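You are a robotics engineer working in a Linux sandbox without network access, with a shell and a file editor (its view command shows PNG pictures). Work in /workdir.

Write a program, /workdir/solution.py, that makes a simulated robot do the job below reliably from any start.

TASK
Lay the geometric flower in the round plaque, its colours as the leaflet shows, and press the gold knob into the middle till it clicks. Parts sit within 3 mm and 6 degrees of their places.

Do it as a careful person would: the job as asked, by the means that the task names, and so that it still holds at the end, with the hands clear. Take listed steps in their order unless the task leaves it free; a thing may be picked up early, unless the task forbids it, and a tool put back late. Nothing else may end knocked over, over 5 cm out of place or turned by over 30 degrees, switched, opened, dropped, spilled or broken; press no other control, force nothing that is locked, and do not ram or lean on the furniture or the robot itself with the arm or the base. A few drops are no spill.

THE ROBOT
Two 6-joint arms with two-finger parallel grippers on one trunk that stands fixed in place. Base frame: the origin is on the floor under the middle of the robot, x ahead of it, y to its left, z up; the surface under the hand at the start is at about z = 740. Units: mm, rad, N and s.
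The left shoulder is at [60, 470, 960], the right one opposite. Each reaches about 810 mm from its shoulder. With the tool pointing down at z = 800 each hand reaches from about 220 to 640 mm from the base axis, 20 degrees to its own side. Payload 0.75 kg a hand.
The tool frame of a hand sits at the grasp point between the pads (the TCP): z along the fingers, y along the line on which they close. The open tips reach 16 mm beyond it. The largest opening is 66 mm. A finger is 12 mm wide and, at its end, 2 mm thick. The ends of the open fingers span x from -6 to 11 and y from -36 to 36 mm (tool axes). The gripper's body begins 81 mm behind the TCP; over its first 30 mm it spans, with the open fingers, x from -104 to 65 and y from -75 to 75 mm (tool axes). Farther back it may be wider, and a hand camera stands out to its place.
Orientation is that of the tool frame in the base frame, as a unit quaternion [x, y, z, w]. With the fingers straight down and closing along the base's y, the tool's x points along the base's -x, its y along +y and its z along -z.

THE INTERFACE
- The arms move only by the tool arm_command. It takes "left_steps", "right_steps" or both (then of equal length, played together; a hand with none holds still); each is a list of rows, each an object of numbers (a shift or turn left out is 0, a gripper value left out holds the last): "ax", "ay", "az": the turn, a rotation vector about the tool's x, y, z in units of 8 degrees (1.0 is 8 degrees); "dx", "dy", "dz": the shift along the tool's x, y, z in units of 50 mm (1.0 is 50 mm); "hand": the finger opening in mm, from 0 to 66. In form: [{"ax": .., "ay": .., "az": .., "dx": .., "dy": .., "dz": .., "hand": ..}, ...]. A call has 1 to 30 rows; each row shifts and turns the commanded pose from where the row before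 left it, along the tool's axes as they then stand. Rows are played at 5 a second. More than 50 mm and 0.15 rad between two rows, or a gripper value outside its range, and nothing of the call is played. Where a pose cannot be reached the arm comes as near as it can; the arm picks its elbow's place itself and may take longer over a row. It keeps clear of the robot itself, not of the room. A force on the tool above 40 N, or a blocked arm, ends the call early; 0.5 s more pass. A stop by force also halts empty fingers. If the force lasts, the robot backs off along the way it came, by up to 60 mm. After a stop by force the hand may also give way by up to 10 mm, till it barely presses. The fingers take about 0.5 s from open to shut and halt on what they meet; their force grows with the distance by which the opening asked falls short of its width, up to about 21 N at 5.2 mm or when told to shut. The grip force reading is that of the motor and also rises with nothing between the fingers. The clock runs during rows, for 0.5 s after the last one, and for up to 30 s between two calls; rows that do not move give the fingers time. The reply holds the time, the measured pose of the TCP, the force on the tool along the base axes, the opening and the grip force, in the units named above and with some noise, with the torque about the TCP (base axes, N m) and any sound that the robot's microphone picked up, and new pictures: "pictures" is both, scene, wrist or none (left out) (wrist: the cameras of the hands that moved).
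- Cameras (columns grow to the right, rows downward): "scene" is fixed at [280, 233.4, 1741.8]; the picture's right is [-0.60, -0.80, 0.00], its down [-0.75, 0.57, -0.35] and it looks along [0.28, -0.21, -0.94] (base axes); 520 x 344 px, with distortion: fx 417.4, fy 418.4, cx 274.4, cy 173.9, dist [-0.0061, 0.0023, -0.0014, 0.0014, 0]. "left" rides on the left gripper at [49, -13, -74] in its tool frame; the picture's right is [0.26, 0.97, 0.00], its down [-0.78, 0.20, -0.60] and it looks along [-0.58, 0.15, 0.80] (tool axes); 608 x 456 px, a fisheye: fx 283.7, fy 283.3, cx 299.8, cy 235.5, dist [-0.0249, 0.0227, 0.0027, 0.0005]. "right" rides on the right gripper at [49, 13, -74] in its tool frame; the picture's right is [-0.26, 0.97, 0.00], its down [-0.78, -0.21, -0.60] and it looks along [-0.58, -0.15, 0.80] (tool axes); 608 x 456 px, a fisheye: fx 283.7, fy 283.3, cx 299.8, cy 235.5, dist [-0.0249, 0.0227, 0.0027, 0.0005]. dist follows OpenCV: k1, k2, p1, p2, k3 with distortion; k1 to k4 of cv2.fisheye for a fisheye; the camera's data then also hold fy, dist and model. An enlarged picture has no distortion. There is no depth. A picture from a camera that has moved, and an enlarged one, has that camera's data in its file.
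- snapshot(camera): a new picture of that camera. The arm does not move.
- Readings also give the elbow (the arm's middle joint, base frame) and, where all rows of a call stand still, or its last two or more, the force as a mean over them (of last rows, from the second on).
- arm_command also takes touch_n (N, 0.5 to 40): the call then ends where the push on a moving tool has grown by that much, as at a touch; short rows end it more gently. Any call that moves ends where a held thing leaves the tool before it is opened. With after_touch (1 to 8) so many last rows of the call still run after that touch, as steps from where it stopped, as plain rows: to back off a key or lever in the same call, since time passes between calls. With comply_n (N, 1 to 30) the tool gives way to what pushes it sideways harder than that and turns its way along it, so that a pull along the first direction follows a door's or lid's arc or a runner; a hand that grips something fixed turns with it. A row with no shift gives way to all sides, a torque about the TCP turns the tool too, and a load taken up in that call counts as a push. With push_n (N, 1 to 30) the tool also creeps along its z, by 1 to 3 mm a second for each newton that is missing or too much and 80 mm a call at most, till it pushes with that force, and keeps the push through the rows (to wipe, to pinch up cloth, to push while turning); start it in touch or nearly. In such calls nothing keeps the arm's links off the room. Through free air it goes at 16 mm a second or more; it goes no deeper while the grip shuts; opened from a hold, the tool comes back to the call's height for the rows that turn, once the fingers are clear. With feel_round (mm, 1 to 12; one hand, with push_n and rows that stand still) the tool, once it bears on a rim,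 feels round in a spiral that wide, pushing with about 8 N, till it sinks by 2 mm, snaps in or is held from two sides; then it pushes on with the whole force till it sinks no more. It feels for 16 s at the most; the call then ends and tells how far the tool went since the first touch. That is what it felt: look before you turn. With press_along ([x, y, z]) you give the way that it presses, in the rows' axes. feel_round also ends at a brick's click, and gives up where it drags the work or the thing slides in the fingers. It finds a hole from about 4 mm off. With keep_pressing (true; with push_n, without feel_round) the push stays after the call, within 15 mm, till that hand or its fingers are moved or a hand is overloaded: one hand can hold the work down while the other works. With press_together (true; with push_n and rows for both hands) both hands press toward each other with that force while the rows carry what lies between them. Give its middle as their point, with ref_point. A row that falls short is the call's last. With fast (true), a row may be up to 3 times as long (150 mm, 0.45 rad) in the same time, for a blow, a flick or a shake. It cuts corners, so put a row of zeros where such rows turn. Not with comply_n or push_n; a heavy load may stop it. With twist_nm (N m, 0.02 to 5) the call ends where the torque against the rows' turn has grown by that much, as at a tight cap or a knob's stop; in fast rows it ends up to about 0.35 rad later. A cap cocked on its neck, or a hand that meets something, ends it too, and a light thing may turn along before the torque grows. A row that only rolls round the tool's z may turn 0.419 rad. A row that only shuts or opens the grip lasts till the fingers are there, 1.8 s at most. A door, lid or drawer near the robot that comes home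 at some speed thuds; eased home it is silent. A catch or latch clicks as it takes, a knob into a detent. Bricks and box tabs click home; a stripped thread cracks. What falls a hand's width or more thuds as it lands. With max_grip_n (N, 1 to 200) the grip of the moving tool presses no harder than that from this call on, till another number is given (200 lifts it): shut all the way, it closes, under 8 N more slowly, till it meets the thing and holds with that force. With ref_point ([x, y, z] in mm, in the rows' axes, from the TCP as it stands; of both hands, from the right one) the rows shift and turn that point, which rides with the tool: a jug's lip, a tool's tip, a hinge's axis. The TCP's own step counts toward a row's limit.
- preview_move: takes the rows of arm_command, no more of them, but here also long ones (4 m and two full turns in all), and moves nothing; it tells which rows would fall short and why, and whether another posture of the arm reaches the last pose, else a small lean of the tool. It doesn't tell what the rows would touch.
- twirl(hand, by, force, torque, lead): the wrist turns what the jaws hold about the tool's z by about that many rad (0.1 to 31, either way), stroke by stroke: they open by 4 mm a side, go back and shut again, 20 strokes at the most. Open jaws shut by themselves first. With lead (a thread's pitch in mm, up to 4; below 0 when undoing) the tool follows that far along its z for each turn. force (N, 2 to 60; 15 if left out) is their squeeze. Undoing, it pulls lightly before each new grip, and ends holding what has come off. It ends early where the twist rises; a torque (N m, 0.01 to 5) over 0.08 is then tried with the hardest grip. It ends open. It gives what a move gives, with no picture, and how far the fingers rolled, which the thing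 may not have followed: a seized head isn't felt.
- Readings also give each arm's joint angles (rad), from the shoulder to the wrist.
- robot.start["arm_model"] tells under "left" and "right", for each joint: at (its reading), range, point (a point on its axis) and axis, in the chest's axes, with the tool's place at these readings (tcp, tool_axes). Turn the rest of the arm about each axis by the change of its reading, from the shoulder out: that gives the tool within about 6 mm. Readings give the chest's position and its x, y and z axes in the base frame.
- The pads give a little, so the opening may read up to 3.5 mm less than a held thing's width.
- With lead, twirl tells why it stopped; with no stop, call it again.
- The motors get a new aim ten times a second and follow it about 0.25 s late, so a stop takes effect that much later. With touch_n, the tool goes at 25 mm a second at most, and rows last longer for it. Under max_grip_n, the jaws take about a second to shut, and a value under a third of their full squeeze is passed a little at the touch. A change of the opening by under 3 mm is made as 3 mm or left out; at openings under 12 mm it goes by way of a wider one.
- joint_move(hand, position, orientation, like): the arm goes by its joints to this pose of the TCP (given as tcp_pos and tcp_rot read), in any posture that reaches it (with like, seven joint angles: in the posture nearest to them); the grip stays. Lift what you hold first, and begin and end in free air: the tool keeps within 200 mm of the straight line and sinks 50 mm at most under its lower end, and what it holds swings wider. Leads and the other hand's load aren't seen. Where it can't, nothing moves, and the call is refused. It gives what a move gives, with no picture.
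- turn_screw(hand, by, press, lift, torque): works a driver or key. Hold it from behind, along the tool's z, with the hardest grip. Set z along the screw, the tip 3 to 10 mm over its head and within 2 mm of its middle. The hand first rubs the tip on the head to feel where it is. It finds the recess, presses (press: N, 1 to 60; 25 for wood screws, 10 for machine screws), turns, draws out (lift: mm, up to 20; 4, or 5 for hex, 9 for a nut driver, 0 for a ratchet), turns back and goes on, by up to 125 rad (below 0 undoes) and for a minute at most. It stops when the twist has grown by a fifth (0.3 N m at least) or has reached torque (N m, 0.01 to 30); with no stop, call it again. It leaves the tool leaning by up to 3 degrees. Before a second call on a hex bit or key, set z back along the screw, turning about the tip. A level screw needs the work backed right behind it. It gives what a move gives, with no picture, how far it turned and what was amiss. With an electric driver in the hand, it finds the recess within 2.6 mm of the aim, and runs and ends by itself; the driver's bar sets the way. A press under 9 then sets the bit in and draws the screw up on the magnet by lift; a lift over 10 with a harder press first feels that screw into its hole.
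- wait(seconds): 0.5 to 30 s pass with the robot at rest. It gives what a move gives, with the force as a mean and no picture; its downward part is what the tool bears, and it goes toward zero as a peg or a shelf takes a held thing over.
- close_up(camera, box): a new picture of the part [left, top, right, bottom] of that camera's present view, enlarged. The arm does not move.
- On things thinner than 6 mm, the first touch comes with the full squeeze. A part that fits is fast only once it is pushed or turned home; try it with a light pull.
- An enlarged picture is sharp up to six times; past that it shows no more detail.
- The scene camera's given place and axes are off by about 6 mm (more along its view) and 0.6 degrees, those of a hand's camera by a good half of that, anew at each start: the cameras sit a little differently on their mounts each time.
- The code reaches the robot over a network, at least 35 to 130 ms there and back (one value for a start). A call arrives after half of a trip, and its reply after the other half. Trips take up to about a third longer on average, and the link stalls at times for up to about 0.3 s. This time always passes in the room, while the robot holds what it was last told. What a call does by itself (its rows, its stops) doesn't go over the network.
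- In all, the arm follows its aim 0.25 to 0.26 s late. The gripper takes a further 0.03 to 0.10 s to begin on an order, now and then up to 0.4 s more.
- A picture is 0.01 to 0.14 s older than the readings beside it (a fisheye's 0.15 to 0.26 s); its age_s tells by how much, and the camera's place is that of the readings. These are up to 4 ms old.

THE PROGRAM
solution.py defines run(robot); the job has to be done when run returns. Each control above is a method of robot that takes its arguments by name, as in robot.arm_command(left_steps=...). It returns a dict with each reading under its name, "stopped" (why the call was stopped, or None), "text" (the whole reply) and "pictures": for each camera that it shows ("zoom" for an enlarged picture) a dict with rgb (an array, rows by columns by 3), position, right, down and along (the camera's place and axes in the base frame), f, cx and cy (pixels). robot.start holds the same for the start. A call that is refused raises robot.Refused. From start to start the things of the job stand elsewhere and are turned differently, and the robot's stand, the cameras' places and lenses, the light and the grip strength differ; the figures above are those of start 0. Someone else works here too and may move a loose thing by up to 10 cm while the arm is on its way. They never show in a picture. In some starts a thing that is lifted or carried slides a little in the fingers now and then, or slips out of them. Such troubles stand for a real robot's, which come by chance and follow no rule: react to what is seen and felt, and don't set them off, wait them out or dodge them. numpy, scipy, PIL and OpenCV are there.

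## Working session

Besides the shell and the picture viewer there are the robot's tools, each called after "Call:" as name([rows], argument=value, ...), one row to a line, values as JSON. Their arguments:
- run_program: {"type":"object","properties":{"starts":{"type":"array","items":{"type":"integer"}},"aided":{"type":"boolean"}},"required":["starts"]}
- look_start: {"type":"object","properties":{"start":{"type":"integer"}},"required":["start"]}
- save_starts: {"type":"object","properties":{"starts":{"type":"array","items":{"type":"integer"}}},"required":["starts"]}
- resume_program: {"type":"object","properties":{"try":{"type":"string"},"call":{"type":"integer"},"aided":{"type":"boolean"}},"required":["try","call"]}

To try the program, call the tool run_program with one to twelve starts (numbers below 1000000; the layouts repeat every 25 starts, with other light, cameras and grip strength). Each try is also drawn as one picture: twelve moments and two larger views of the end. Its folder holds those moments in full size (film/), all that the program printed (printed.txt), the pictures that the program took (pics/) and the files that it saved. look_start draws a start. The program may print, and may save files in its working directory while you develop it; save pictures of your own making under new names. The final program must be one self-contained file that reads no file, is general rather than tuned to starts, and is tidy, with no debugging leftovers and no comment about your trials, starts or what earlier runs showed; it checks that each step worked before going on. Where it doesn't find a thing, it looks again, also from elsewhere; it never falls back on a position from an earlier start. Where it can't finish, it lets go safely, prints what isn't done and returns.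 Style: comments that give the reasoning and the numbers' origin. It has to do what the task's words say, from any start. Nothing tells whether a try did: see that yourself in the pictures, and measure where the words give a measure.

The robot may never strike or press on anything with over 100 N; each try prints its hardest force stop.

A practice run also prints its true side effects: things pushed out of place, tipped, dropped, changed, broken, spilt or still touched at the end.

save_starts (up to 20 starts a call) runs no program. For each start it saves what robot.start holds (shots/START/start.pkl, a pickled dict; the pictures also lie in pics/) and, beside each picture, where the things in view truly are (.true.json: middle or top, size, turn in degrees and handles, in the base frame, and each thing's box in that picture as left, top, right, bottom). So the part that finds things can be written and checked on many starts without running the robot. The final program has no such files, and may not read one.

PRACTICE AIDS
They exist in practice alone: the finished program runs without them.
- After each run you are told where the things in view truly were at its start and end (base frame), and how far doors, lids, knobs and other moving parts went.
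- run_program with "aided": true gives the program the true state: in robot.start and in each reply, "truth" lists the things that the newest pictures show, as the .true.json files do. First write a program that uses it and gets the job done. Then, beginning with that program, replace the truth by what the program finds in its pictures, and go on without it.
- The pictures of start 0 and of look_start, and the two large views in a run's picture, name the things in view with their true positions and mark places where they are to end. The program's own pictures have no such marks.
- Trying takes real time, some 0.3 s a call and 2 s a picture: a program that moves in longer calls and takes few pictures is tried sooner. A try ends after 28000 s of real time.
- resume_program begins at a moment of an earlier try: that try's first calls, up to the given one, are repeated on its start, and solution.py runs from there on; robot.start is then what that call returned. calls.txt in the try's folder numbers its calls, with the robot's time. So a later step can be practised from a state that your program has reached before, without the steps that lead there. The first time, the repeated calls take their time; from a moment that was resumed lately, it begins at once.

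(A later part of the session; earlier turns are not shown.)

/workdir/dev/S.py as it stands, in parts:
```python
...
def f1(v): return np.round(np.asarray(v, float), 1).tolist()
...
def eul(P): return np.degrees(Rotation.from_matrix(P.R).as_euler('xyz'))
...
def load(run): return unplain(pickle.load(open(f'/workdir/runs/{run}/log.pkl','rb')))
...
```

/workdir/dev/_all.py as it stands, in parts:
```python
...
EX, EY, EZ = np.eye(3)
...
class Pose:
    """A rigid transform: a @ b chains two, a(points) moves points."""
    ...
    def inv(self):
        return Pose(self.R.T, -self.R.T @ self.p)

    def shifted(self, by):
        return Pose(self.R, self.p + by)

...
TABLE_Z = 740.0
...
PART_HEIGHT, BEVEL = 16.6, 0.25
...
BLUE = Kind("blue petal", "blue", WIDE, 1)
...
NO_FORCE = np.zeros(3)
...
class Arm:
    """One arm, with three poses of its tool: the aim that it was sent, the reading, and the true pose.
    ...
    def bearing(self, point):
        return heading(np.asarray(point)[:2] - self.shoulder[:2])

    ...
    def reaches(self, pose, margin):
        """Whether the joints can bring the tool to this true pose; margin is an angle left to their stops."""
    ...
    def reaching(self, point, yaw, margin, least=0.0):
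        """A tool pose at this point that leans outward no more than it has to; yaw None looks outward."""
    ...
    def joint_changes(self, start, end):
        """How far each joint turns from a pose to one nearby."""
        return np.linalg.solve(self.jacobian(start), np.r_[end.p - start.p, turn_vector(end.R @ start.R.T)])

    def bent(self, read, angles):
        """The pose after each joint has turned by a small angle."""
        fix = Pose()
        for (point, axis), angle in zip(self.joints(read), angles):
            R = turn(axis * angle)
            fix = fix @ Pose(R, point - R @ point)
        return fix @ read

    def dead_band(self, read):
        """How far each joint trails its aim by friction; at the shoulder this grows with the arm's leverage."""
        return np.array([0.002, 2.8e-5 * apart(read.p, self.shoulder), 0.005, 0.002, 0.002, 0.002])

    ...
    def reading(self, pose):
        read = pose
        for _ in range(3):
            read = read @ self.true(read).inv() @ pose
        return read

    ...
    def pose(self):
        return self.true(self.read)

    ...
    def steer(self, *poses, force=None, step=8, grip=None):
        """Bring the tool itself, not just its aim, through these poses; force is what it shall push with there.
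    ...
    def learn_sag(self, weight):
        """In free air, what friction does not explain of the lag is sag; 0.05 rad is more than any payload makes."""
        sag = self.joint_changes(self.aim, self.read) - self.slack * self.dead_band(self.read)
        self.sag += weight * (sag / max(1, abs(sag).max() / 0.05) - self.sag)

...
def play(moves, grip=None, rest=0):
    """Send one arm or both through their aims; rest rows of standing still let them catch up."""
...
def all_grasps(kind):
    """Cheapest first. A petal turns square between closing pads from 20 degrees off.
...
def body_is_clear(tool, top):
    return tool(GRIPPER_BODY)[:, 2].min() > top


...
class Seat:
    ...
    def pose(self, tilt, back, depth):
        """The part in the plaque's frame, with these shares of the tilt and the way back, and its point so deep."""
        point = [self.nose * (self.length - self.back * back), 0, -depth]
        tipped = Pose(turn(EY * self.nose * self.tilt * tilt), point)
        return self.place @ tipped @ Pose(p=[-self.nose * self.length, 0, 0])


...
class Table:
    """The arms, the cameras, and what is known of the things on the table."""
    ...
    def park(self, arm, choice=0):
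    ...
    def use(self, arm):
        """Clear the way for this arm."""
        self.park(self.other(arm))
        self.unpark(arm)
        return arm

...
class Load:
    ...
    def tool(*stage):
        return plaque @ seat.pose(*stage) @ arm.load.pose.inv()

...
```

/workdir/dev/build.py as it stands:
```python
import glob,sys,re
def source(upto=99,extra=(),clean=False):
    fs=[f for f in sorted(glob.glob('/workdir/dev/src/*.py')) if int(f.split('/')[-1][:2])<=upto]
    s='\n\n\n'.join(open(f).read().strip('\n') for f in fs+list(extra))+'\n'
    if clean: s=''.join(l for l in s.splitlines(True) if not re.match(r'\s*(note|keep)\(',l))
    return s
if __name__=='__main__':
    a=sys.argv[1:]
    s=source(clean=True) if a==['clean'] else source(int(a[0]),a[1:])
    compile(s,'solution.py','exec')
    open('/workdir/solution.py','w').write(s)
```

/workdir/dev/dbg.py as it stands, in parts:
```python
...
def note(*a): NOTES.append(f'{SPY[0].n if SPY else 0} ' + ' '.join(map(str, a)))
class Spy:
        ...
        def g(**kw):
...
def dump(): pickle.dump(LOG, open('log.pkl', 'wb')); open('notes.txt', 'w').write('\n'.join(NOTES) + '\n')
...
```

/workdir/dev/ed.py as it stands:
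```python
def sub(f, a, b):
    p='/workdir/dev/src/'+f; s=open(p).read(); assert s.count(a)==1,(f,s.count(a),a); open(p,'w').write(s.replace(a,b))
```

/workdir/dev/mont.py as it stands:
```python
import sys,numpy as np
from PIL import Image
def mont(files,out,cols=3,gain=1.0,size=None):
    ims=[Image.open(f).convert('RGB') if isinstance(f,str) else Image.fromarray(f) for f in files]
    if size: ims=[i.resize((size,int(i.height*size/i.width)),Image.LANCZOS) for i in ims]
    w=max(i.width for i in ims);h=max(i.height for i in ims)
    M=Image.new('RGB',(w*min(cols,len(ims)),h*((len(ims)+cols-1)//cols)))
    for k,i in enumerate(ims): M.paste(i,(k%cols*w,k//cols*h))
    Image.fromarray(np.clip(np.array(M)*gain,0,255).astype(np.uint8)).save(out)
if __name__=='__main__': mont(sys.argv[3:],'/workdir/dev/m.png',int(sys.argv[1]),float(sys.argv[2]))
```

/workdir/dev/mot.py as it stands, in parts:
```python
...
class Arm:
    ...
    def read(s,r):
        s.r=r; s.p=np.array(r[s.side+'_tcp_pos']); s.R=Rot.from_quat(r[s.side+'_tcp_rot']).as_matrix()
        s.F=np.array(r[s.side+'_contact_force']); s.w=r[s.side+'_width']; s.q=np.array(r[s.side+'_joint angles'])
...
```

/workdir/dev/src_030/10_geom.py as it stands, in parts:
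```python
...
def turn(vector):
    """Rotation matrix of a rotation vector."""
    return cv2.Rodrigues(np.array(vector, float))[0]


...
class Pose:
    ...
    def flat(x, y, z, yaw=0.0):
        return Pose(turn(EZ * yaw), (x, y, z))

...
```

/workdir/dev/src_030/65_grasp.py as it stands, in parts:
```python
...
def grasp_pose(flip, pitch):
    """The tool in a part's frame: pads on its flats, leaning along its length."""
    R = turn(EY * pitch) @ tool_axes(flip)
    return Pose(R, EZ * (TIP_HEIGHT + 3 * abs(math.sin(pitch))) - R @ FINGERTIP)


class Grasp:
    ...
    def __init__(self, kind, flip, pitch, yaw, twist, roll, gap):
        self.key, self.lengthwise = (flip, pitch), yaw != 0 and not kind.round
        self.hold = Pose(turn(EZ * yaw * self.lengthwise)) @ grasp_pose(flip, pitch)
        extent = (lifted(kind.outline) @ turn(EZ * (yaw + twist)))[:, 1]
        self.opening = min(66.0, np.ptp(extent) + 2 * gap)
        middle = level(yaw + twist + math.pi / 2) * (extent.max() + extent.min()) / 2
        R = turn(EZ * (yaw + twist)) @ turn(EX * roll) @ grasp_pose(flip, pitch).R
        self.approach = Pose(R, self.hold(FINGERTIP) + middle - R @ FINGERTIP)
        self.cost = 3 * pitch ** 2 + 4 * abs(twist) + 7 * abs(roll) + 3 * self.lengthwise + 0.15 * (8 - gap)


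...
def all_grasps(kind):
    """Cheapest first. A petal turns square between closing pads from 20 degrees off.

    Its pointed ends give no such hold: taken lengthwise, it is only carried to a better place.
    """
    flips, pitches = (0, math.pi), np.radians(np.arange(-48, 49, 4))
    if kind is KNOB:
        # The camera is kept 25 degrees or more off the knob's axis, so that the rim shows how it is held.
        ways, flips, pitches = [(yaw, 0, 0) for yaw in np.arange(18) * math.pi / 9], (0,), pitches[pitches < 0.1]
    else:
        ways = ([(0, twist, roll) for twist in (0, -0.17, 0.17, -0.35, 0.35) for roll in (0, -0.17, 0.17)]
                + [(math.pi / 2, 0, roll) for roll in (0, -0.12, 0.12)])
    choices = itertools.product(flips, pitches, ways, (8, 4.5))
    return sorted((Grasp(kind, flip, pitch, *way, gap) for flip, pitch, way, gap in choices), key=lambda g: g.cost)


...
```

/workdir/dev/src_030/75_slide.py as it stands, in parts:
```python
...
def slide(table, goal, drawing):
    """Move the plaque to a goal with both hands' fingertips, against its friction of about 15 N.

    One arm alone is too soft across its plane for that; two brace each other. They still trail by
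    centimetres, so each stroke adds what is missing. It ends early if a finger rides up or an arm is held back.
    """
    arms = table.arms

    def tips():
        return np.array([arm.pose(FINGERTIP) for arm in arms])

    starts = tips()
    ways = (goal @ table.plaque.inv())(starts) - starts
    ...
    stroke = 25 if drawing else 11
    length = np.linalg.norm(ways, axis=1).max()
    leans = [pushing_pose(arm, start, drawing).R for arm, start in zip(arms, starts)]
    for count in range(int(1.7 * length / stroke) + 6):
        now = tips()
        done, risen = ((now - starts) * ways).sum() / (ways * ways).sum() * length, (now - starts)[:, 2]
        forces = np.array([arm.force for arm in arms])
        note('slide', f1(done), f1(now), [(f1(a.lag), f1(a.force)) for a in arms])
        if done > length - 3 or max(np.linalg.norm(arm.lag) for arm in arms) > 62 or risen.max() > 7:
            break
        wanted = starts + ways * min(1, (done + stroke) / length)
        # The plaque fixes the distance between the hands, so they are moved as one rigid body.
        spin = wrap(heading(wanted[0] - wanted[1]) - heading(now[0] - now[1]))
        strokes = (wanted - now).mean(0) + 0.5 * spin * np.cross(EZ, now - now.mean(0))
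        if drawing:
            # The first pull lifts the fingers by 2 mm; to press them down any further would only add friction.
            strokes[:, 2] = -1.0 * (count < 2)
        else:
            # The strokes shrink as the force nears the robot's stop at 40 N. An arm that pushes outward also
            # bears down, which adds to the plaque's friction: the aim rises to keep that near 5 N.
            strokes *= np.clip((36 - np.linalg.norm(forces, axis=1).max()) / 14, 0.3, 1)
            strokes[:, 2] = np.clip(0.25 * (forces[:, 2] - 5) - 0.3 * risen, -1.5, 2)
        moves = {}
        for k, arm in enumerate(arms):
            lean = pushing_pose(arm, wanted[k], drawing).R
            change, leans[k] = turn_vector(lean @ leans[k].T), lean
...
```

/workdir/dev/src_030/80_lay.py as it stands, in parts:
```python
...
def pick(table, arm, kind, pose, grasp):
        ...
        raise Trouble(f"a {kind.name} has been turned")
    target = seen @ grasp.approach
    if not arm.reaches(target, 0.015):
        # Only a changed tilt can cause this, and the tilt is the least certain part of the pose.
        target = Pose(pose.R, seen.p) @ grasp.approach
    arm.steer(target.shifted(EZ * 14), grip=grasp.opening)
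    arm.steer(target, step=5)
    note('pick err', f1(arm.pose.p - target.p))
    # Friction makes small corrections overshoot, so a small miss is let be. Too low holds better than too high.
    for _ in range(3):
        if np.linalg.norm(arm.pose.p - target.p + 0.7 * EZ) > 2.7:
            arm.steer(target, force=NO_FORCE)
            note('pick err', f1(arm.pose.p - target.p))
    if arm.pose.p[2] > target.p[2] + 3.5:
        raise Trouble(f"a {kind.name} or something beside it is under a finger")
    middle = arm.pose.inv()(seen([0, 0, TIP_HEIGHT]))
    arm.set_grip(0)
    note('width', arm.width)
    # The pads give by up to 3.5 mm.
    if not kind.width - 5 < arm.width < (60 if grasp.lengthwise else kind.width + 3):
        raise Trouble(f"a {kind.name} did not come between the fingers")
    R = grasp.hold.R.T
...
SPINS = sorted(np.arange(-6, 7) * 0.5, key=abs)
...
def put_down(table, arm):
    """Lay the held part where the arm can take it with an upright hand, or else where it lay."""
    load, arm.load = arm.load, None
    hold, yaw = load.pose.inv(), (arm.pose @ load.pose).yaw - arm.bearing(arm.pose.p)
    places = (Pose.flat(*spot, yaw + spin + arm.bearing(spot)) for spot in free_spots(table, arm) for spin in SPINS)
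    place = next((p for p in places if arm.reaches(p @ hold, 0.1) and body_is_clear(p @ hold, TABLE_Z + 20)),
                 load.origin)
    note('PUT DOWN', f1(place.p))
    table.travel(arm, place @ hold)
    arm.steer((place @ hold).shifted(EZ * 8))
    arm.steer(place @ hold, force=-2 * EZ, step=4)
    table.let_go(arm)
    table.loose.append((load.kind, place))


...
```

```bash
cd /workdir/dev; cat > y1.py <<'E'
from S import *
class FL:
    def __init__(s,n): s.start=pickle.load(open(f'/workdir/shots/{n}/start.pkl','rb'))
fl=FL(0); arms={s:Arm(fl,s) for s in ('left','right')}
for run,a,b in (('030_start33',185,193),('030_start40',129,137),('030_start40',254,262),('030_start27',183,191),('030_start43',309,318)):
    print(run)
    for e in load(run):
        if e['tag']=='steer' and a<=e['n']<=b:
            A=arms[e['side']]
            print(e['n'],'want',f1(1e3*A.joint_changes(e['start'],e['goal'])[:5]),'err',f1(1e3*A.joint_changes(e['goal'],e['read'])[:5]),'lag',f1(1e3*A.joint_changes(e['aim'],e['read'])[:5]),'band',f1(1e3*A.dead_band(e['read'])[1]),f1(e['read'].p-e['goal'].p))
E
python3 y1.py
```

```text
030_start33
185 want [-8.5, -58.4, 104.0, 25.1, -36.5] err [-3.0, 1.3, -15.3, -2.9, 14.9] lag [0.7, 40.0, -32.0, -6.0, 27.3] band 19.8 [-0.4, -2.7, 3.6]
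186 want [3.0, 35.5, 27.1, 1.9, -63.3] err [-2.8, 6.8, -4.4, 3.0, 1.5] lag [-4.8, 6.9, -30.7, -1.9, 23.1] band 19.8 [-1.1, -1.2, -3.2]
188 want [-6.8, -4.5, 37.6, 50.8, -55.5] err [4.0, 3.5, -11.9, -13.9, 8.7] lag [4.2, 45.1, -36.5, -17.3, 29.0] band 19.8 [1.5, 0.6, 1.3]
189 want [-3.9, 23.0, 6.8, 14.6, -30.1] err [-0.6, 2.6, 5.4, 1.8, -1.0] lag [2.0, 7.3, -27.6, -10.2, 25.2] band 19.7 [-1.6, 0.7, -3.9]
190 want [0.6, -2.8, -5.0, -1.7, 0.8] err [-2.1, 2.7, -15.7, 8.8, 5.6] lag [-1.0, 45.9, -30.3, 2.0, 27.0] band 19.9 [2.0, -1.7, 3.8]
191 want [2.1, -3.2, 16.5, -8.6, -6.0] err [-1.6, -1.1, -11.5, 5.6, 0.5] lag [-3.3, 43.0, -37.7, -0.9, 24.2] band 19.9 [2.4, -1.9, 5.4]
192 want [1.5, 0.6, 12.3, -5.6, -0.9] err [-1.6, -2.4, -4.2, 5.9, -5.5] lag [-3.4, 30.2, -32.5, -0.7, 19.3] band 19.9 [1.8, -1.6, 4.1]
193 want [0.0, 0.0, -0.0, -0.0, 0.0] err [-0.8, 1.5, -2.4, 6.3, -2.7] lag [-2.6, 33.8, -29.6, -0.1, 21.7] band 19.9 [0.7, -0.3, 0.3]
030_start40
129 want [-3.5, -10.2, 31.3, 3.8, -23.2] err [-0.5, 4.4, -19.5, -1.2, 9.6] lag [4.9, 28.1, 5.7, 10.5, 2.0] band 15.4 [3.2, -1.6, 3.2]
130 want [0.5, 30.5, 39.5, 1.3, -64.5] err [-1.3, 6.9, -14.4, 4.3, 3.2] lag [2.7, 3.0, -1.7, 15.1, 1.7] band 15.4 [2.7, -0.8, 0.2]
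132 want [2.6, -10.0, 65.1, -4.4, -50.9] err [0.7, -0.8, 2.4, 0.9, -5.3] lag [1.1, 28.6, 8.6, 18.1, -5.7] band 15.1 [0.5, 0.4, -0.2]
133 want [-0.7, 25.6, 1.1, -0.9, -23.0] err [0.8, 1.9, 3.6, -2.1, 7.2] lag [3.0, 1.0, 11.4, 15.7, 3.9] band 15.0 [-2.9, 0.9, -2.1]
134 want [-0.8, -2.0, -3.5, 2.1, -7.2] err [1.2, 0.4, -19.3, -2.8, 9.6] lag [5.7, 29.9, 1.1, 9.4, 10.2] band 15.3 [4.5, -1.3, 5.0]
135 want [-1.2, -0.9, 20.0, 2.8, -9.8] err [0.5, -0.4, -15.0, -1.2, 1.7] lag [5.7, 29.5, -4.8, 11.1, 2.2] band 15.3 [4.7, -1.4, 4.3]
136 want [-0.5, 0.0, 15.4, 1.2, -1.8] err [0.6, -1.0, -14.1, -1.2, 1.5] lag [5.8, 28.6, -4.0, 11.1, 2.0] band 15.3 [4.6, -1.3, 4.4]
137 want [-0.0, 0.0, -0.0, -0.0, 0.0] err [-0.0, -0.4, -1.2, 2.3, 1.3] lag [5.1, 28.2, 10.0, 14.6, 1.7] band 15.3 [0.3, 0.3, 0.5]
030_start40
254 want [-9.3, 14.7, -21.7, 7.3, 13.2] err [-3.6, 3.4, 5.7, -1.7, -4.9] lag [4.4, 12.3, 9.1, 12.9, 0.5] band 16.8 [-1.4, -2.2, -3.8]
255 want [3.6, 22.0, 30.0, 1.8, -56.2] err [-2.8, -13.0, 7.0, -2.3, 0.2] lag [-0.9, -1.6, 2.7, 11.4, 7.2] band 16.9 [-0.1, -2.1, 5.7]
257 want [4.1, 4.9, 35.3, 2.3, -34.4] err [0.6, 1.3, 11.4, -0.2, -7.8] lag [0.8, 4.7, 11.9, 12.1, -0.8] band 16.7 [-1.5, 0.7, -4.2]
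258 want [-0.6, 19.2, -4.8, 0.2, -19.4] err [0.6, -4.2, -9.5, 0.3, 3.1] lag [2.4, 0.1, 7.5, 12.6, 5.5] band 16.9 [2.8, -0.2, 5.4]
259 want [-0.6, 3.7, 10.4, -0.4, -3.4] err [0.6, 4.9, 10.0, -0.3, -2.6] lag [4.1, 6.5, 11.7, 12.9, 1.6] band 16.7 [-2.9, 1.1, -5.9]
260 want [-0.6, -5.5, -9.0, 0.2, 2.1] err [0.9, -3.1, -6.7, -0.7, 5.0] lag [5.6, 29.5, 9.6, 11.9, 3.2] band 16.8 [1.5, 0.1, 3.9]
261 want [-0.9, 2.9, 7.2, 0.7, -5.2] err [0.6, -0.6, 11.9, -0.8, -6.1] lag [5.3, 1.0, 13.5, 11.6, -1.9] band 16.7 [-1.7, 0.7, -3.1]
030_start27
183 want [39.2, 167.4, -340.6, -90.0, 288.9] err [-5.7, 15.4, -25.4, 0.8, 13.8] lag [-2.3, 22.9, -36.6, -1.1, 21.5] band 16.7 [0.5, -3.3, -1.5]
184 want [5.6, 4.3, 64.3, -1.7, -72.0] err [-3.1, 0.6, -0.9, 1.5, -1.6] lag [-3.1, 16.8, -36.2, 0.1, 17.8] band 16.7 [0.2, -1.6, -0.1]
186 want [-21.9, 42.2, -61.6, 81.0, 48.0] err [0.2, 9.3, -18.4, -6.6, 9.1] lag [2.3, 25.2, -42.8, -11.2, 22.9] band 16.6 [0.9, -1.3, -0.0]
187 want [-0.2, 8.3, 30.4, 6.4, -38.6] err [1.0, -5.4, 33.1, -0.4, -14.4] lag [3.2, 17.1, -14.3, -8.9, 9.6] band 16.5 [-4.4, 1.1, -6.5]
188 want [-0.9, 3.5, -29.5, 0.3, 12.8] err [-0.1, 1.9, -11.8, 1.1, 6.2] lag [2.8, 20.3, -27.9, -7.7, 17.0] band 16.6 [1.4, -0.0, 2.4]
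189 want [0.1, -2.2, 12.3, -1.1, -6.5] err [0.7, -14.9, 17.2, -1.5, -9.1] lag [3.4, 34.8, -5.3, -8.2, 4.0] band 16.6 [0.3, 0.1, 3.8]
190 want [-0.7, 14.3, -16.1, 1.5, 8.5] err [-1.0, -10.9, 13.2, 1.6, -11.6] lag [1.8, 8.1, -4.0, -7.2, -0.4] band 16.6 [1.0, -0.4, 2.6]
030_start43
309 want [-0.0, -12.1, -4.8, 0.0, 16.8] err [-0.0, -6.6, 7.5, 1.8, -10.0] lag [-1.3, 35.2, -2.4, 7.9, -5.5] band 19.4 [0.8, 0.7, 2.6]
310 want [18.5, 401.1, -934.5, -108.3, 946.0] err [2.7, 3.3, -0.1, 1.9, 7.0] lag [-2.6, 3.7, -7.6, 13.2, 6.6] band 19.1 [-2.2, 0.6, -2.9]
311 want [-2.6, 33.0, 12.0, -18.8, -50.6] err [2.8, -5.4, 10.2, -1.1, -7.2] lag [3.1, -3.1, -7.3, 11.4, 0.5] band 19.1 [-1.2, 1.8, 0.4]
313 want [-17.3, -32.4, 95.9, 29.0, -98.2] err [0.4, -11.0, 11.0, -9.8, -3.7] lag [2.4, 25.0, 1.9, -2.7, -1.2] band 19.0 [0.3, -0.6, 4.1]
314 want [-0.4, 36.0, -12.6, -1.1, -17.6] err [-1.2, 1.1, 8.8, 5.3, -8.0] lag [1.0, -7.2, 15.5, 8.1, -7.4] band 19.0 [-1.3, -0.5, -3.7]
315 want [1.3, -1.3, -8.5, -5.4, 7.9] err [-0.5, 1.7, -12.8, 1.4, 8.6] lag [-1.4, 18.3, 0.3, 8.1, 0.0] band 19.1 [1.7, 0.2, 3.0]
316 want [0.5, -1.9, 13.2, -1.5, -8.8] err [1.7, -1.6, -7.2, 2.3, 5.3] lag [-0.8, 27.6, -2.8, 8.6, 0.1] band 19.1 [0.6, 1.6, 3.3]
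317 want [-1.7, 1.4, 7.5, -2.3, -5.4] err [-0.9, -0.0, -8.0, 8.8, 2.5] lag [-0.1, 3.0, -6.2, 15.9, -1.6] band 19.1 [1.1, 1.0, 2.4]
```

```bash
cd /workdir/dev; cat build.py; cat tpush.py | head -40; cat ed.py; cd ..; python3 - <<'E'
import glob,re,numpy as np,ast
for d in sorted(glob.glob('runs/0[23]*_start*')):
    try: L=open(d+'/notes.txt').read().split('\n')
    except: continue
    out=[];z0=None;mode=''
    for l in L:
        if ' DRAW ' in l: mode='D'
        if ' BACK ' in l: mode='B'
        m=re.match(r'\d+ slide (\S+) (\[\[.*?\]\])',l)
        if m:
            z=np.array(ast.literal_eval(m[2]))[:,2]
            if float(m[1])==0: z0=z; out.append([mode,0,0])
            if z0 is not None: out[-1][1]=min(out[-1][1],(z-z0).min()); out[-1][2]=max(out[-1][2],(z-z0).max())
    s=[f'{m}{a:.0f}/{b:.0f}' for m,a,b in out if a<-5.5 or b>6]
    if s: print(d[5:],len(out),s)
E
```

```text
import glob,sys,re
def source(upto=99,extra=(),clean=False):
    fs=[f for f in sorted(glob.glob('/workdir/dev/src/*.py')) if int(f.split('/')[-1][:2])<=upto]
    s='\n\n\n'.join(open(f).read().strip('\n') for f in fs+list(extra))+'\n'
    if clean: s=''.join(l for l in s.splitlines(True) if not re.match(r'\s*(note|keep)\(',l))
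    return s
if __name__=='__main__':
    a=sys.argv[1:]
    s=source(clean=True) if a==['clean'] else source(int(a[0]),a[1:])
    compile(s,'solution.py','exec')
    open('/workdir/solution.py','w').write(s)
_wp, _mf, _pick = working_place, make_flower, pick
def is15(table): return False
def working_place(table):
    return _wp(table).shifted(-28 * EX * is15(table))
def make_flower(table):
    if not is15(table): return _mf(table)
    persist(table, 4, read_leaflet)
    for arm in table.arms:
        persist(table, 4, calibrate_arm, arm)
    table.stale = True
    persist(table, 8, draw_in)
DROPPED = []
def pick(table, arm, kind, pose, grasp):
    _pick(table, arm, kind, pose, grasp)
    if DROPPED.count(kind) >= 1 + (kind in (TEAL, GREEN)): return
    DROPPED.append(kind)
    def ok(tool): return arm.reaches(tool, 0.1) and arm.reaches(tool.shifted(EZ * 40), 0.1) and all(apart(p, table.plaque.p) > PLAQUE_RADIUS + 20 or p[2] > 800 for p in tool(GRIPPER_BODY)) and all(apart(p, q.p) > 50 or p[2] > 790 for p in tool(GRIPPER_BODY) for _, q in table.loose)
    tools = (Pose(tool_axes(arm.bearing(spot) + spin) @ turn(EX * side * (1.05 if kind is YELLOW else 1.3)), spot + EZ * (32 if kind is YELLOW else 62)) @ Pose(p=-FINGERTIP) for spot in free_spots(table, arm) for spin in SPINS for side in (1, -1))
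    tool = next(filter(ok, tools), None)
    note('TEST DROP', kind.name, tool and f1(tool(FINGERTIP)))
    if tool is None: return
    arm.steer(arm.pose.shifted(EZ * 20))
    arm.steer(tool.shifted(EZ * 40), step=30)
    arm.steer(tool)
    arm.set_grip(66)
    arm.load = None
    arm.steer(tool.shifted(EZ * 40))
    table.missed.pop()
    raise Trouble('test drop')
def sub(f, a, b):
    p='/workdir/dev/src/'+f; s=open(p).read(); assert s.count(a)==1,(f,s.count(a),a); open(p,'w').write(s.replace(a,b))
020_start8 5 ['B-6/0']
023_start2 4 ['D-16/6', 'B-3/7', 'B-6/0']
024_start2 3 ['D-18/4']
026_start16 2 ['B-4/6']
026_start17 2 ['B-3/6']
026_start18 3 ['B-4/7']
028_start15 3 ['B-4/7']
029_start10 3 ['B-4/7', 'B-6/1']
030_start26 3 ['B-4/7']
030_start27 4 ['D-16/6', 'B-5/7']
030_start29 3 ['B-4/7']
030_start33 3 ['D-18/4']
030_start40 2 ['B-6/2']
```

```bash
cd /workdir; for r in 023_start2 024_start2 030_start27; do echo $r; grep -E "DRAW|fingers|slide" runs/$r/notes.txt | head -9 | cut -c1-200; done; python3 - <<'E'
import glob,re,numpy as np,ast
for d in sorted(glob.glob('runs/0[23]*_start*')):
    try: L=open(d+'/notes.txt').read().split('\n')
    except: continue
    out=[];z0=None;mode='';le=[]
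    for l in L:
        if ' DRAW ' in l: mode='D'
        if ' BACK ' in l: mode='B'
        if ' fingers ' in l and 'TROUBLE' not in l: le.append(l.split()[-1])
        m=re.match(r'\d+ slide (\S+) (\[\[.*?\]\])',l)
        if m and mode=='D':
            z=np.array(ast.literal_eval(m[2]))[:,2]
            if float(m[1])==0: z0=z; out.append([le[-2:],np.zeros(2),np.zeros(2)])
            out[-1][1]=np.minimum(out[-1][1],(z-z0)); out[-1][2]=np.maximum(out[-1][2],(z-z0))
    s=[f'{m} {a.round()} {b.round()}' for m,a,b in out if max(map(float,m))>9]
    if s: print(d[5:],s)
E
```

```text
023_start2
58 DRAW [522.8, 111.3, 762.0] 27.1 goal [362.0, 40.0, 762.0] 27.1
66 fingers [-0.4, 0.9, -6.1] [1.2, -2.1, 7.6] 1.8
70 fingers [-2.2, -2.5, -11.5] [-0.0, 1.6, 6.0] 15.2
70 slide 0.0 [[579.4, 199.9, 756.1], [464.5, 21.5, 750.1]] [([1.2, -2.1, 7.6], [-2.3, 1.9, 7.6]), ([-0.0, 1.6, 6.0], [-4.6, -6.2, 4.4])]
71 slide 13.0 [[569.4, 199.5, 756.1], [451.1, 10.4, 755.7]] [([13.9, 7.5, 8.7], [9.9, -2.2, 7.9]), ([8.8, 0.6, 12.2], [-1.4, -2.6, 4.7])]
72 slide 36.3 [[555.8, 200.6, 756.4], [418.9, -2.1, 733.8]] [([22.7, 18.3, 10.1], [15.9, -3.1, 5.5]), ([0.8, -2.3, -8.7], [4.9, 4.8, -2.0])]
73 slide 53.6 [[544.4, 201.9, 756.7], [398.2, -16.1, 734.1]] [([33.9, 31.8, 10.5], [15.5, 3.0, 5.9]), ([0.2, -2.2, -8.7], [3.4, 4.2, -1.4])]
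74 slide 72.3 [[530.6, 199.9, 757.8], [378.9, -32.0, 733.8]] [([42.4, 42.7, 11.7], [16.2, 5.9, 8.1]), ([1.3, -3.5, -9.0], [4.4, 7.0, -1.0])]
75 slide 95.6 [[512.5, 189.1, 758.8], [355.9, -43.5, 734.1]] [([46.7, 43.8, 12.8], [17.5, 6.7, 6.6]), ([-0.2, -2.3, -8.6], [3.6, 4.5, -2.6])]
024_start2
67 DRAW [522.8, 111.3, 762.0] 27.1 goal [362.0, 45.0, 762.0] 27.1
75 fingers [-0.9, -0.3, -6.4] [-0.3, -4.6, 7.7] 1.9
79 fingers [-2.8, -1.3, -11.1] [1.8, 1.8, 7.4] 15.2
79 slide 0.0 [[579.3, 198.4, 756.0], [463.8, 23.1, 751.0]] [([-0.3, -4.6, 7.7], [-5.1, 2.8, 8.7]), ([1.8, 1.8, 7.4], [1.2, 0.5, 1.2])]
80 slide 13.6 [[569.2, 198.9, 755.9], [449.2, 11.0, 755.5]] [([12.5, 5.6, 8.7], [8.3, -2.9, 7.7]), ([9.9, -0.7, 12.5], [-1.4, -3.4, 5.1])]
81 slide 37.0 [[555.9, 200.1, 756.4], [415.5, 1.1, 733.6]] [([21.8, 15.9, 10.3], [14.7, -1.2, 5.1]), ([0.4, -1.8, -8.3], [6.8, 7.3, 0.2])]
82 slide 54.2 [[544.0, 201.5, 756.9], [395.4, -13.1, 733.8]] [([33.0, 29.4, 10.9], [16.5, -0.3, 6.6]), ([0.0, -1.2, -8.4], [3.3, 4.0, -1.2])]
83 slide 73.5 [[528.9, 200.4, 758.1], [375.9, -29.5, 733.5]] [([40.6, 40.7, 12.2], [15.7, 3.4, 7.5]), ([0.9, -3.1, -8.6], [4.8, 5.8, -1.5])]
84 slide 96.1 [[510.7, 190.7, 759.0], [354.5, -42.1, 733.5]] [([44.7, 42.7, 13.2], [12.6, 6.5, 6.6]), ([1.2, -3.2, -8.4], [3.8, 5.0, -1.8])]
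030_start27
66 DRAW [538.3, 117.2, 762.0] 27.5 goal [378.2, 45.0, 762.0] 27.5
74 fingers [-1.3, 0.3, -6.2] [2.1, -0.5, 5.9] 1.1
78 fingers [-2.4, -2.1, -11.7] [-0.8, 2.8, 7.4] 15.1
78 slide 0.0 [[593.1, 205.8, 756.2], [480.7, 27.4, 750.1]] [([2.1, -0.5, 5.9], [-8.0, 4.6, 7.4]), ([-0.8, 2.8, 7.4], [-0.5, -0.2, 5.5])]
79 slide 13.3 [[582.6, 205.0, 756.2], [467.4, 16.3, 756.0]] [([14.0, 9.0, 6.9], [8.7, -2.4, 7.2]), ([8.2, 1.6, 14.0], [-1.3, -2.5, 5.4])]
80 slide 36.1 [[570.0, 205.6, 756.2], [436.3, 2.0, 733.8]] [([23.8, 19.5, 8.1], [16.1, -2.0, 6.0]), ([1.1, -2.9, -7.3], [6.0, 7.5, -0.8])]
81 slide 52.9 [[557.3, 206.6, 757.0], [417.4, -10.8, 733.7]] [([33.9, 31.8, 9.0], [17.0, 0.4, 5.9]), ([3.1, -3.1, -7.5], [4.8, 6.3, -1.4])]
82 slide 73.0 [[543.3, 204.8, 757.4], [395.2, -26.4, 733.7]] [([42.0, 42.5, 9.6], [16.0, 5.3, 9.2]), ([2.2, -5.1, -7.5], [4.9, 6.1, -0.6])]
83 slide 96.4 [[523.5, 195.4, 758.9], [373.2, -38.4, 733.7]] [([44.5, 45.2, 11.2], [14.7, 5.7, 6.4]), ([1.8, -4.3, -7.4], [4.1, 5.1, -1.4])]
020_start10 ["['0.6', '9.7'] [0. 0.] [4. 4.]"]
020_start8 ["['17.6', '1.8'] [0. 0.] [4. 4.]"]
022_start10 ["['0.4', '9.5'] [0. 0.] [4. 3.]"]
022_start9 ["['0.4', '9.7'] [0. 0.] [4. 4.]"]
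023_start2 ["['1.8', '15.2'] [  0. -16.] [3. 6.]", "['0.2', '9.4'] [-1.  0.] [0. 3.]"]
023_start5 ["['11.7', '0.3'] [0. 0.] [4. 4.]"]
024_start2 ["['1.9', '15.2'] [ -0. -18.] [3. 4.]", "['0.2', '9.1'] [-1. -0.] [0. 2.]"]
026_start18 ["['0.5', '9.5'] [0. 0.] [3. 3.]"]
029_start10 ["['0.4', '9.5'] [0. 0.] [4. 4.]"]
030_start27 ["['1.1', '15.1'] [  0. -16.] [3. 6.]"]
030_start30 ["['11.6', '0.2'] [-1.  0.] [2. 4.]"]
030_start33 ["['17.5', '1.7'] [-18.   0.] [4. 4.]"]
030_start35 ["['0.4', '9.8'] [0. 0.] [4. 3.]"]
```

```bash
cd /workdir/dev; cat > tcorr.py <<'E'
BUDGET = 5000
def steer2(self, pose, ramp, learn, rest=3):
    read = self.reading(pose)
    slack = np.clip(self.slack - self.joint_changes(self.read, read) / 0.001, -1, 1)
    aim = self.bent(read, -self.sag - slack * self.dead_band(read))
    d = self.joint_changes(self.aim, aim)
    aims = [self.bent(self.aim, d * s) for s in np.arange(1, ramp) / ramp] + [aim]
    play({self: aims}, rest=rest)
    if learn: self.learn_sag(learn)
def run(robot):
    try:
        table = Table(Spy(robot)); rng = np.random.default_rng(1); out = []
        for arm in table.arms: table.park(arm)
        for arm in table.arms:
            table.use(arm)
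            for x, y in ((400, 250), (560, 250), (640, 220), (420, 20)):
                base = arm.reaching(np.array([x, y * arm.sign, 830.]), None, 0.1)
                arm.steer(base.shifted(EZ * 30), step=35)
                for rep in range(4):
                    off = rng.normal(size=3) * [1.5, 1.2, 0] + EZ * (3.5 if rep < 3 else -3.5)
                    for mode, (ramp, learn) in enumerate(((1, 0), (1, .6), (6, 0), (6, .6), (6, 1))):
                        arm.steer(base.shifted(EZ * 40), step=12); arm.steer(base.shifted(EZ * 14), step=12); arm.steer(base, step=5)
                        e0 = arm.pose.p - base.p
                        t = base.shifted(e0 + off); es = []
                        for k in range(2):
                            steer2(arm, t, ramp, learn); es.append(arm.pose.p - t.p)
                        out.append((arm.side, x, rep, mode, e0, es))
        pickle.dump(out, open('corr.pkl', 'wb'))
        for arm in table.arms: table.park(arm)
    finally: print('calls', SPY[0].n)
E
python3 build.py 99 dbg.py tcorr.py
```

```text
(no output)
```

Call:
run_program(starts=[33,40])

```text
start 33: the program ran to its end; ended at 1553 s after 814 calls; force stops 0; side effects: none; picture: runs/031_start33/film.png
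truly, at the start (base frame, mm): round plaque middle [583.0, -59.0, 751.0], turned 96.0 degrees; yellow petal middle [528.0, 269.0, 754.0], turned 7.0 degrees; teal petal middle [528.0, 205.0, 754.0], turned -5.0 degrees; yellow petal middle [614.0, 269.0, 754.0], turned -8.0 degrees; teal petal middle [528.0, 141.0, 754.0], turned 3.0 degrees; yellow petal middle [682.0, 111.0, 754.0], turned -18.0 degrees; teal petal middle [656.0, 186.0, 754.0], turned 156.0 degrees; blue petal middle [477.0, -415.0, 753.0], turned -118.0 degrees; green petal middle [587.0, -421.0, 753.0], turned -13.0 degrees; blue petal middle [592.0, -239.0, 754.0], turned 99.0 degrees; green petal middle [629.0, -333.0, 754.0], turned 74.0 degrees; blue petal middle [673.0, -426.0, 752.0], turned -178.0 degrees; green petal middle [507.0, -233.0, 754.0], turned 11.0 degrees; gold knob middle [681.0, 290.0, 756.0], turned 43.0 degrees; slim petal board middle [598.0, 205.0, 743.0], turned -90.0 degrees; wide petal board middle [598.0, -315.0, 743.0], turned -90.0 degrees
truly, at the end (base frame, mm): round plaque middle [583.0, -59.0, 751.0], turned 96.0 degrees; yellow petal middle [528.0, 269.0, 754.0], turned 7.0 degrees; teal petal middle [528.0, 205.0, 754.0], turned -5.0 degrees; yellow petal middle [614.0, 269.0, 754.0], turned -8.0 degrees; teal petal middle [528.0, 141.0, 754.0], turned 3.0 degrees; yellow petal middle [682.0, 111.0, 754.0], turned -18.0 degrees; teal petal middle [656.0, 186.0, 754.0], turned 156.0 degrees; blue petal middle [477.0, -415.0, 753.0], turned -118.0 degrees; green petal middle [587.0, -421.0, 753.0], turned -13.0 degrees; blue petal middle [592.0, -239.0, 754.0], turned 99.0 degrees; green petal middle [629.0, -333.0, 754.0], turned 74.0 degrees; blue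 petal middle [673.0, -426.0, 752.0], turned -178.0 degrees; green petal middle [507.0, -233.0, 754.0], turned 11.0 degrees; gold knob middle [681.0, 290.0, 756.0], turned 43.0 degrees
calls 814

start 40: the program ran to its end; ended at 1527 s after 814 calls; force stops 0; side effects: none; picture: runs/031_start40/film.png
truly, at the start (base frame, mm): round plaque middle [540.0, 0.0, 751.0], turned 175.0 degrees; yellow petal middle [478.0, 319.0, 754.0], turned 7.0 degrees; teal petal middle [478.0, 255.0, 754.0], turned -5.0 degrees; yellow petal middle [579.0, 303.0, 754.0], turned -41.0 degrees; teal petal middle [478.0, 191.0, 754.0], turned 3.0 degrees; yellow petal middle [564.0, 191.0, 754.0], turned -2.0 degrees; teal petal middle [639.0, 320.0, 754.0], turned 80.0 degrees; blue petal middle [512.0, -197.0, 754.0], turned 120.0 degrees; green petal middle [497.0, -267.0, 754.0], turned 175.0 degrees; blue petal middle [587.0, -371.0, 754.0], turned -141.0 degrees; green petal middle [461.0, -361.0, 754.0], turned -150.0 degrees; blue petal middle [660.0, -221.0, 754.0], turned -11.0 degrees; green petal middle [583.0, -268.0, 754.0], turned 4.0 degrees; gold knob middle [632.0, 201.0, 756.0], turned 34.0 degrees; wide petal board middle [542.0, -267.0, 743.0], turned -90.0 degrees
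truly, at the end (base frame, mm): round plaque middle [540.0, 0.0, 751.0], turned 175.0 degrees; yellow petal middle [478.0, 319.0, 754.0], turned 7.0 degrees; teal petal middle [478.0, 255.0, 754.0], turned -5.0 degrees; yellow petal middle [579.0, 303.0, 754.0], turned -41.0 degrees; teal petal middle [478.0, 191.0, 754.0], turned 3.0 degrees; yellow petal middle [564.0, 191.0, 754.0], turned -2.0 degrees; teal petal middle [639.0, 320.0, 754.0], turned 80.0 degrees; blue petal middle [512.0, -197.0, 754.0], turned 120.0 degrees; green petal middle [497.0, -267.0, 754.0], turned 175.0 degrees; blue petal middle [587.0, -371.0, 754.0], turned -141.0 degrees; green petal middle [461.0, -361.0, 754.0], turned -150.0 degrees; blue petal middle [660.0, -221.0, 754.0], turned -11.0 degrees; green petal middle [583.0, -268.0, 754.0], turned 4.0 degrees; gold knob middle [632.0, 201.0, 756.0], turned 34.0 degrees; wide petal board middle [542.0, -267.0, 743.0], turned -90.0 degrees
calls 814
```

```bash
cd /workdir; python3 - <<'E'
import pickle,numpy as np
np.set_printoptions(precision=1,suppress=True)
for s in (33,40):
    o=pickle.load(open(f'runs/031_start{s}/corr.pkl','rb'))
    print(s,'first descent rms',np.sqrt(np.mean([e[4]**2 for e in o],0)),'mean',np.mean([e[4] for e in o],0))
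    for m,n in enumerate(((1, 0), (1, .6), (6, 0), (6, .6), (6, 1))):
        for up in (1,0):
            E=np.array([e[5] for e in o if e[3]==m and (e[2]<3)==up]); N=np.linalg.norm(E,axis=2)
            print(n,'up' if up else 'dn','mean z',E[:,:,2].mean(0),'rms',np.sqrt((N**2).mean(0)),'max',N.max(0))
E
```

```text
33 first descent rms [0.7 0.7 1.1] mean [ 0.2 -0.2 -0. ]
(1, 0) up mean z [-0.4 -0.1] rms [1.7 1.3] max [3.2 3.1]
(1, 0) dn mean z [-0.1 -0.2] rms [1. 1.] max [1.7 1.8]
(1, 0.6) up mean z [-0.7  0. ] rms [1.6 1.7] max [2.2 3.6]
(1, 0.6) dn mean z [-0.4  0.2] rms [1.6 1.4] max [2.2 1.9]
(6, 0) up mean z [-1.   0.1] rms [2.3 2. ] max [4.7 3.6]
(6, 0) dn mean z [-0.4  0.8] rms [1.7 2.6] max [2.1 6.5]
(6, 0.6) up mean z [-0.8  1. ] rms [1.8 2.2] max [3.7 4.9]
(6, 0.6) dn mean z [-0.8 -0.7] rms [2.  1.8] max [3.7 3. ]
(6, 1) up mean z [-0.7  0.8] rms [1.8 2. ] max [3.4 4.3]
(6, 1) dn mean z [-0.8 -0.2] rms [1.7 2.5] max [2.9 4.5]
40 first descent rms [0.9 0.7 1.6] mean [ 0.1  0.2 -0.4]
(1, 0) up mean z [0.4 0.4] rms [2.1 2. ] max [5.5 4.4]
(1, 0) dn mean z [-1.  -1.3] rms [2.  2.2] max [2.7 3.4]
(1, 0.6) up mean z [-0.2  0.4] rms [1.8 1.7] max [3.5 3.4]
(1, 0.6) dn mean z [1. 0.] rms [2.3 1.4] max [3.8 2.9]
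(6, 0) up mean z [-0.7  0.5] rms [2.2 2.1] max [3.9 3.7]
(6, 0) dn mean z [-0.3  0.3] rms [1.1 2. ] max [1.5 4.4]
(6, 0.6) up mean z [-0.1  0.5] rms [2.6 2.8] max [7.1 6.7]
(6, 0.6) dn mean z [-1.   0.2] rms [2.  1.5] max [4.2 2.4]
(6, 1) up mean z [-0.6  1.2] rms [2.7 3.2] max [5.  7.7]
(6, 1) dn mean z [-0.3 -0.1] rms [1.7 2.2] max [2.5 3.2]
```

```bash
cd /workdir/dev; grep -n "keep(" src/55_calib.py src/60_scene.py; cat > y2.py <<'E'
from S import *
class FL:
    def __init__(s,n): s.start=pickle.load(open(f'/workdir/shots/{n}/start.pkl','rb'))
fl=FL(0); A=Arm(fl,'right')
print(A.upper,A.fore,A.hand,PART_HEIGHT)
for run in ('026_start18','030_start43'):
    L=load(run)
    cal=[e for e in L if e['tag'].startswith('cal')]
    print([ (e['tag'],list(e)) for e in cal][:2])
    for e in L:
        if e['tag']=='find' and e['name']=='blue petal' and e['best'] is not None and e['best'].p[0]>665:
            pose=e['best']; pic=e['pic']
            # local correction from read to true
            corr=pic.tool@pic.read.inv()
            A.reading=lambda P,c=corr:c.inv()@P
            res=[]
            for d in (0,4):
                ok=[g for g in all_grasps(BLUE) if body_is_clear(pose@g.approach@Pose(p=EZ*d),TABLE_Z+28) and A.reaches(pose@g.approach@Pose(p=EZ*d),0.03)]
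                res.append(sorted({(g.lengthwise,round(g.key[0]),round(float(g.key[1]),2)) for g in ok}))
            print(e['n'],f1(pose.p),f1(eul(pose)),res)
            if e['n']>335: break
E
python3 y2.py
```

```text
305.8340890090573 299.9260742249663 199.71865210840974 16.6
[]
308 [673.6, -134.8, 742.8] [13.3, 0.9, 92.0] [[(True, 0, 0.77), (True, 0, 0.84), (True, 3, 0.77), (True, 3, 0.84)], [(True, 0, 0.84), (True, 3, 0.84)]]
312 [671.7, -135.5, 742.5] [12.4, -0.3, 92.8] [[(True, 0, 0.77), (True, 0, 0.84), (True, 3, 0.77), (True, 3, 0.84)], [(True, 0, 0.77), (True, 0, 0.84), (True, 3, 0.77), (True, 3, 0.84)]]
325 [674.3, -135.3, 742.5] [12.8, 0.9, 92.5] [[(True, 0, 0.77), (True, 0, 0.84), (True, 3, 0.77), (True, 3, 0.84)], [(True, 0, 0.77), (True, 0, 0.84), (True, 3, 0.77), (True, 3, 0.84)]]
328 [672.2, -135.5, 742.4] [12.2, 0.4, 93.3] [[(True, 0, 0.77), (True, 0, 0.84), (True, 3, 0.77), (True, 3, 0.84)], [(True, 0, 0.77), (True, 0, 0.84), (True, 3, 0.77), (True, 3, 0.84)]]
347 [695.3, -143.8, 738.7] [0.0, 0.0, 130.9] [[(True, 3, 0.63), (True, 3, 0.7), (True, 3, 0.77)], [(True, 3, 0.7)]]
[]
308 [674.3, -160.8, 742.5] [12.8, 2.4, 91.0] [[(True, 0, 0.77), (True, 0, 0.84), (True, 3, 0.77), (True, 3, 0.84)], [(True, 0, 0.84), (True, 3, 0.84)]]
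312 [672.0, -160.8, 742.1] [12.7, 0.0, 92.9] [[(True, 0, 0.77), (True, 0, 0.84), (True, 3, 0.77), (True, 3, 0.84)], [(True, 0, 0.77), (True, 0, 0.84), (True, 3, 0.77), (True, 3, 0.84)]]
331 [715.1, -159.5, 738.7] [0.0, 0.0, 27.5] [[], []]
342 [714.9, -159.2, 739.0] [0.0, 0.0, 27.7] [[], []]
```

```bash
cd /workdir/dev; sed -n 1,75p src/10_geom.py | grep -n -A6 -E "def yaw|def tilt|def flat"; python3 - <<'E'
from ed import sub
sub('65_grasp.py','''        self.hold = Pose(turn(EZ * yaw * self.lengthwise)) @ grasp_pose(flip, pitch)
''','''        self.hold = grasp_pose(flip, pitch)
        if self.lengthwise:
            # A pointed end that misses the pad shoots the part away, so the pads reach 4 mm past the points.
            self.hold = Pose(turn(EZ * yaw)) @ self.hold @ Pose(p=4 * EZ)
''')
sub('65_grasp.py','np.radians(np.arange(-48, 49, 4))','np.radians(np.arange(-56, 57, 4))')
sub('65_grasp.py','''(0,), pitches[pitches < 0.1]''','''(0,), pitches[pitches < 0.1]''')
sub('80_lay.py','''    # Friction makes small corrections overshoot, so a small miss is let be. Too low holds better than too high.
    for _ in range(3):
        if np.linalg.norm(arm.pose.p - target.p + 0.7 * EZ) > 2.7:
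            arm.steer(target, force=NO_FORCE)
            note('pick err', f1(arm.pose.p - target.p))
''','''    # Friction makes small corrections overshoot, so a small miss is let be. Too low holds better than too high,
    # and matters only in a pocket, where the fingertips have to stay over the rim.
    for _ in range(3):
        miss = arm.pose.p - target.p + 0.7 * EZ
        if np.linalg.norm(miss[:2] if grasp.lengthwise and miss[2] < 0 else miss) > 2.7:
            arm.steer(target)
            note('pick err', f1(arm.pose.p - target.p))
''')
sub('80_lay.py','''    places = (Pose.flat(*spot, yaw + spin + arm.bearing(spot)) for spot in free_spots(table, arm) for spin in SPINS)
''','''    # A part that lay tilted may have to be let go so, on its edge, for the hand's body to clear the table.
    tilted = Pose(turn(-EZ * load.origin.yaw) @ load.origin.R, EZ * load.origin.tilt * load.kind.width / 2)
    places = (Pose.flat(*spot, yaw + spin + arm.bearing(spot)) @ tilt
              for tilt in (Pose(), tilted) for spot in free_spots(table, arm) for spin in SPINS)
''')
sub('75_slide.py','''so each stroke adds what is missing. It ends early if a finger rides up or an arm is held back.''','''so each stroke adds what is missing. It ends early if a finger slips off or an arm is held back.''')
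sub('75_slide.py','''> 62 or risen.max() > 7:''','''> 62 or abs(risen).max() > 7:''')
sub('75_slide.py','''            # The first pull lifts the fingers by 2 mm; to press them down any further would only add friction.
            strokes[:, 2] = -1.0 * (count < 2)
''','''            # The first pull lifts upright fingers by 2 mm, and leaning ones ride up the pocket's wall as on a ramp.
            # To press them down any further would only add friction.
            strokes[:, 2] = [-(1 + 12 * (math.pi - arm.pose.tilt)) * (count < 2) for arm in arms]
''')
E
grep -n "grasp.hold\|\.hold" src/*.py; python3 build.py 99 dbg.py; awk 'length>120' src/*.py | grep -v -E "note\(|keep\("
```

```text
73:    def flat(x, y, z, yaw=0.0):
74-        return Pose(turn(EZ * yaw), (x, y, z))
75-
src/65_grasp.py:25:        self.hold = grasp_pose(flip, pitch)
src/65_grasp.py:28:            self.hold = Pose(turn(EZ * yaw)) @ self.hold @ Pose(p=4 * EZ)
src/65_grasp.py:33:        self.approach = Pose(R, self.hold(FINGERTIP) + middle - R @ FINGERTIP)
src/65_grasp.py:127:            leads[grasp.key] = best_seat(arm, plaque, seats, grasp.hold) is not None
src/80_lay.py:55:    R = grasp.hold.R.T
src/80_lay.py:270:    return grasp, best_seat(arm, table.plaque, seats, grasp.hold) if direct else None
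```

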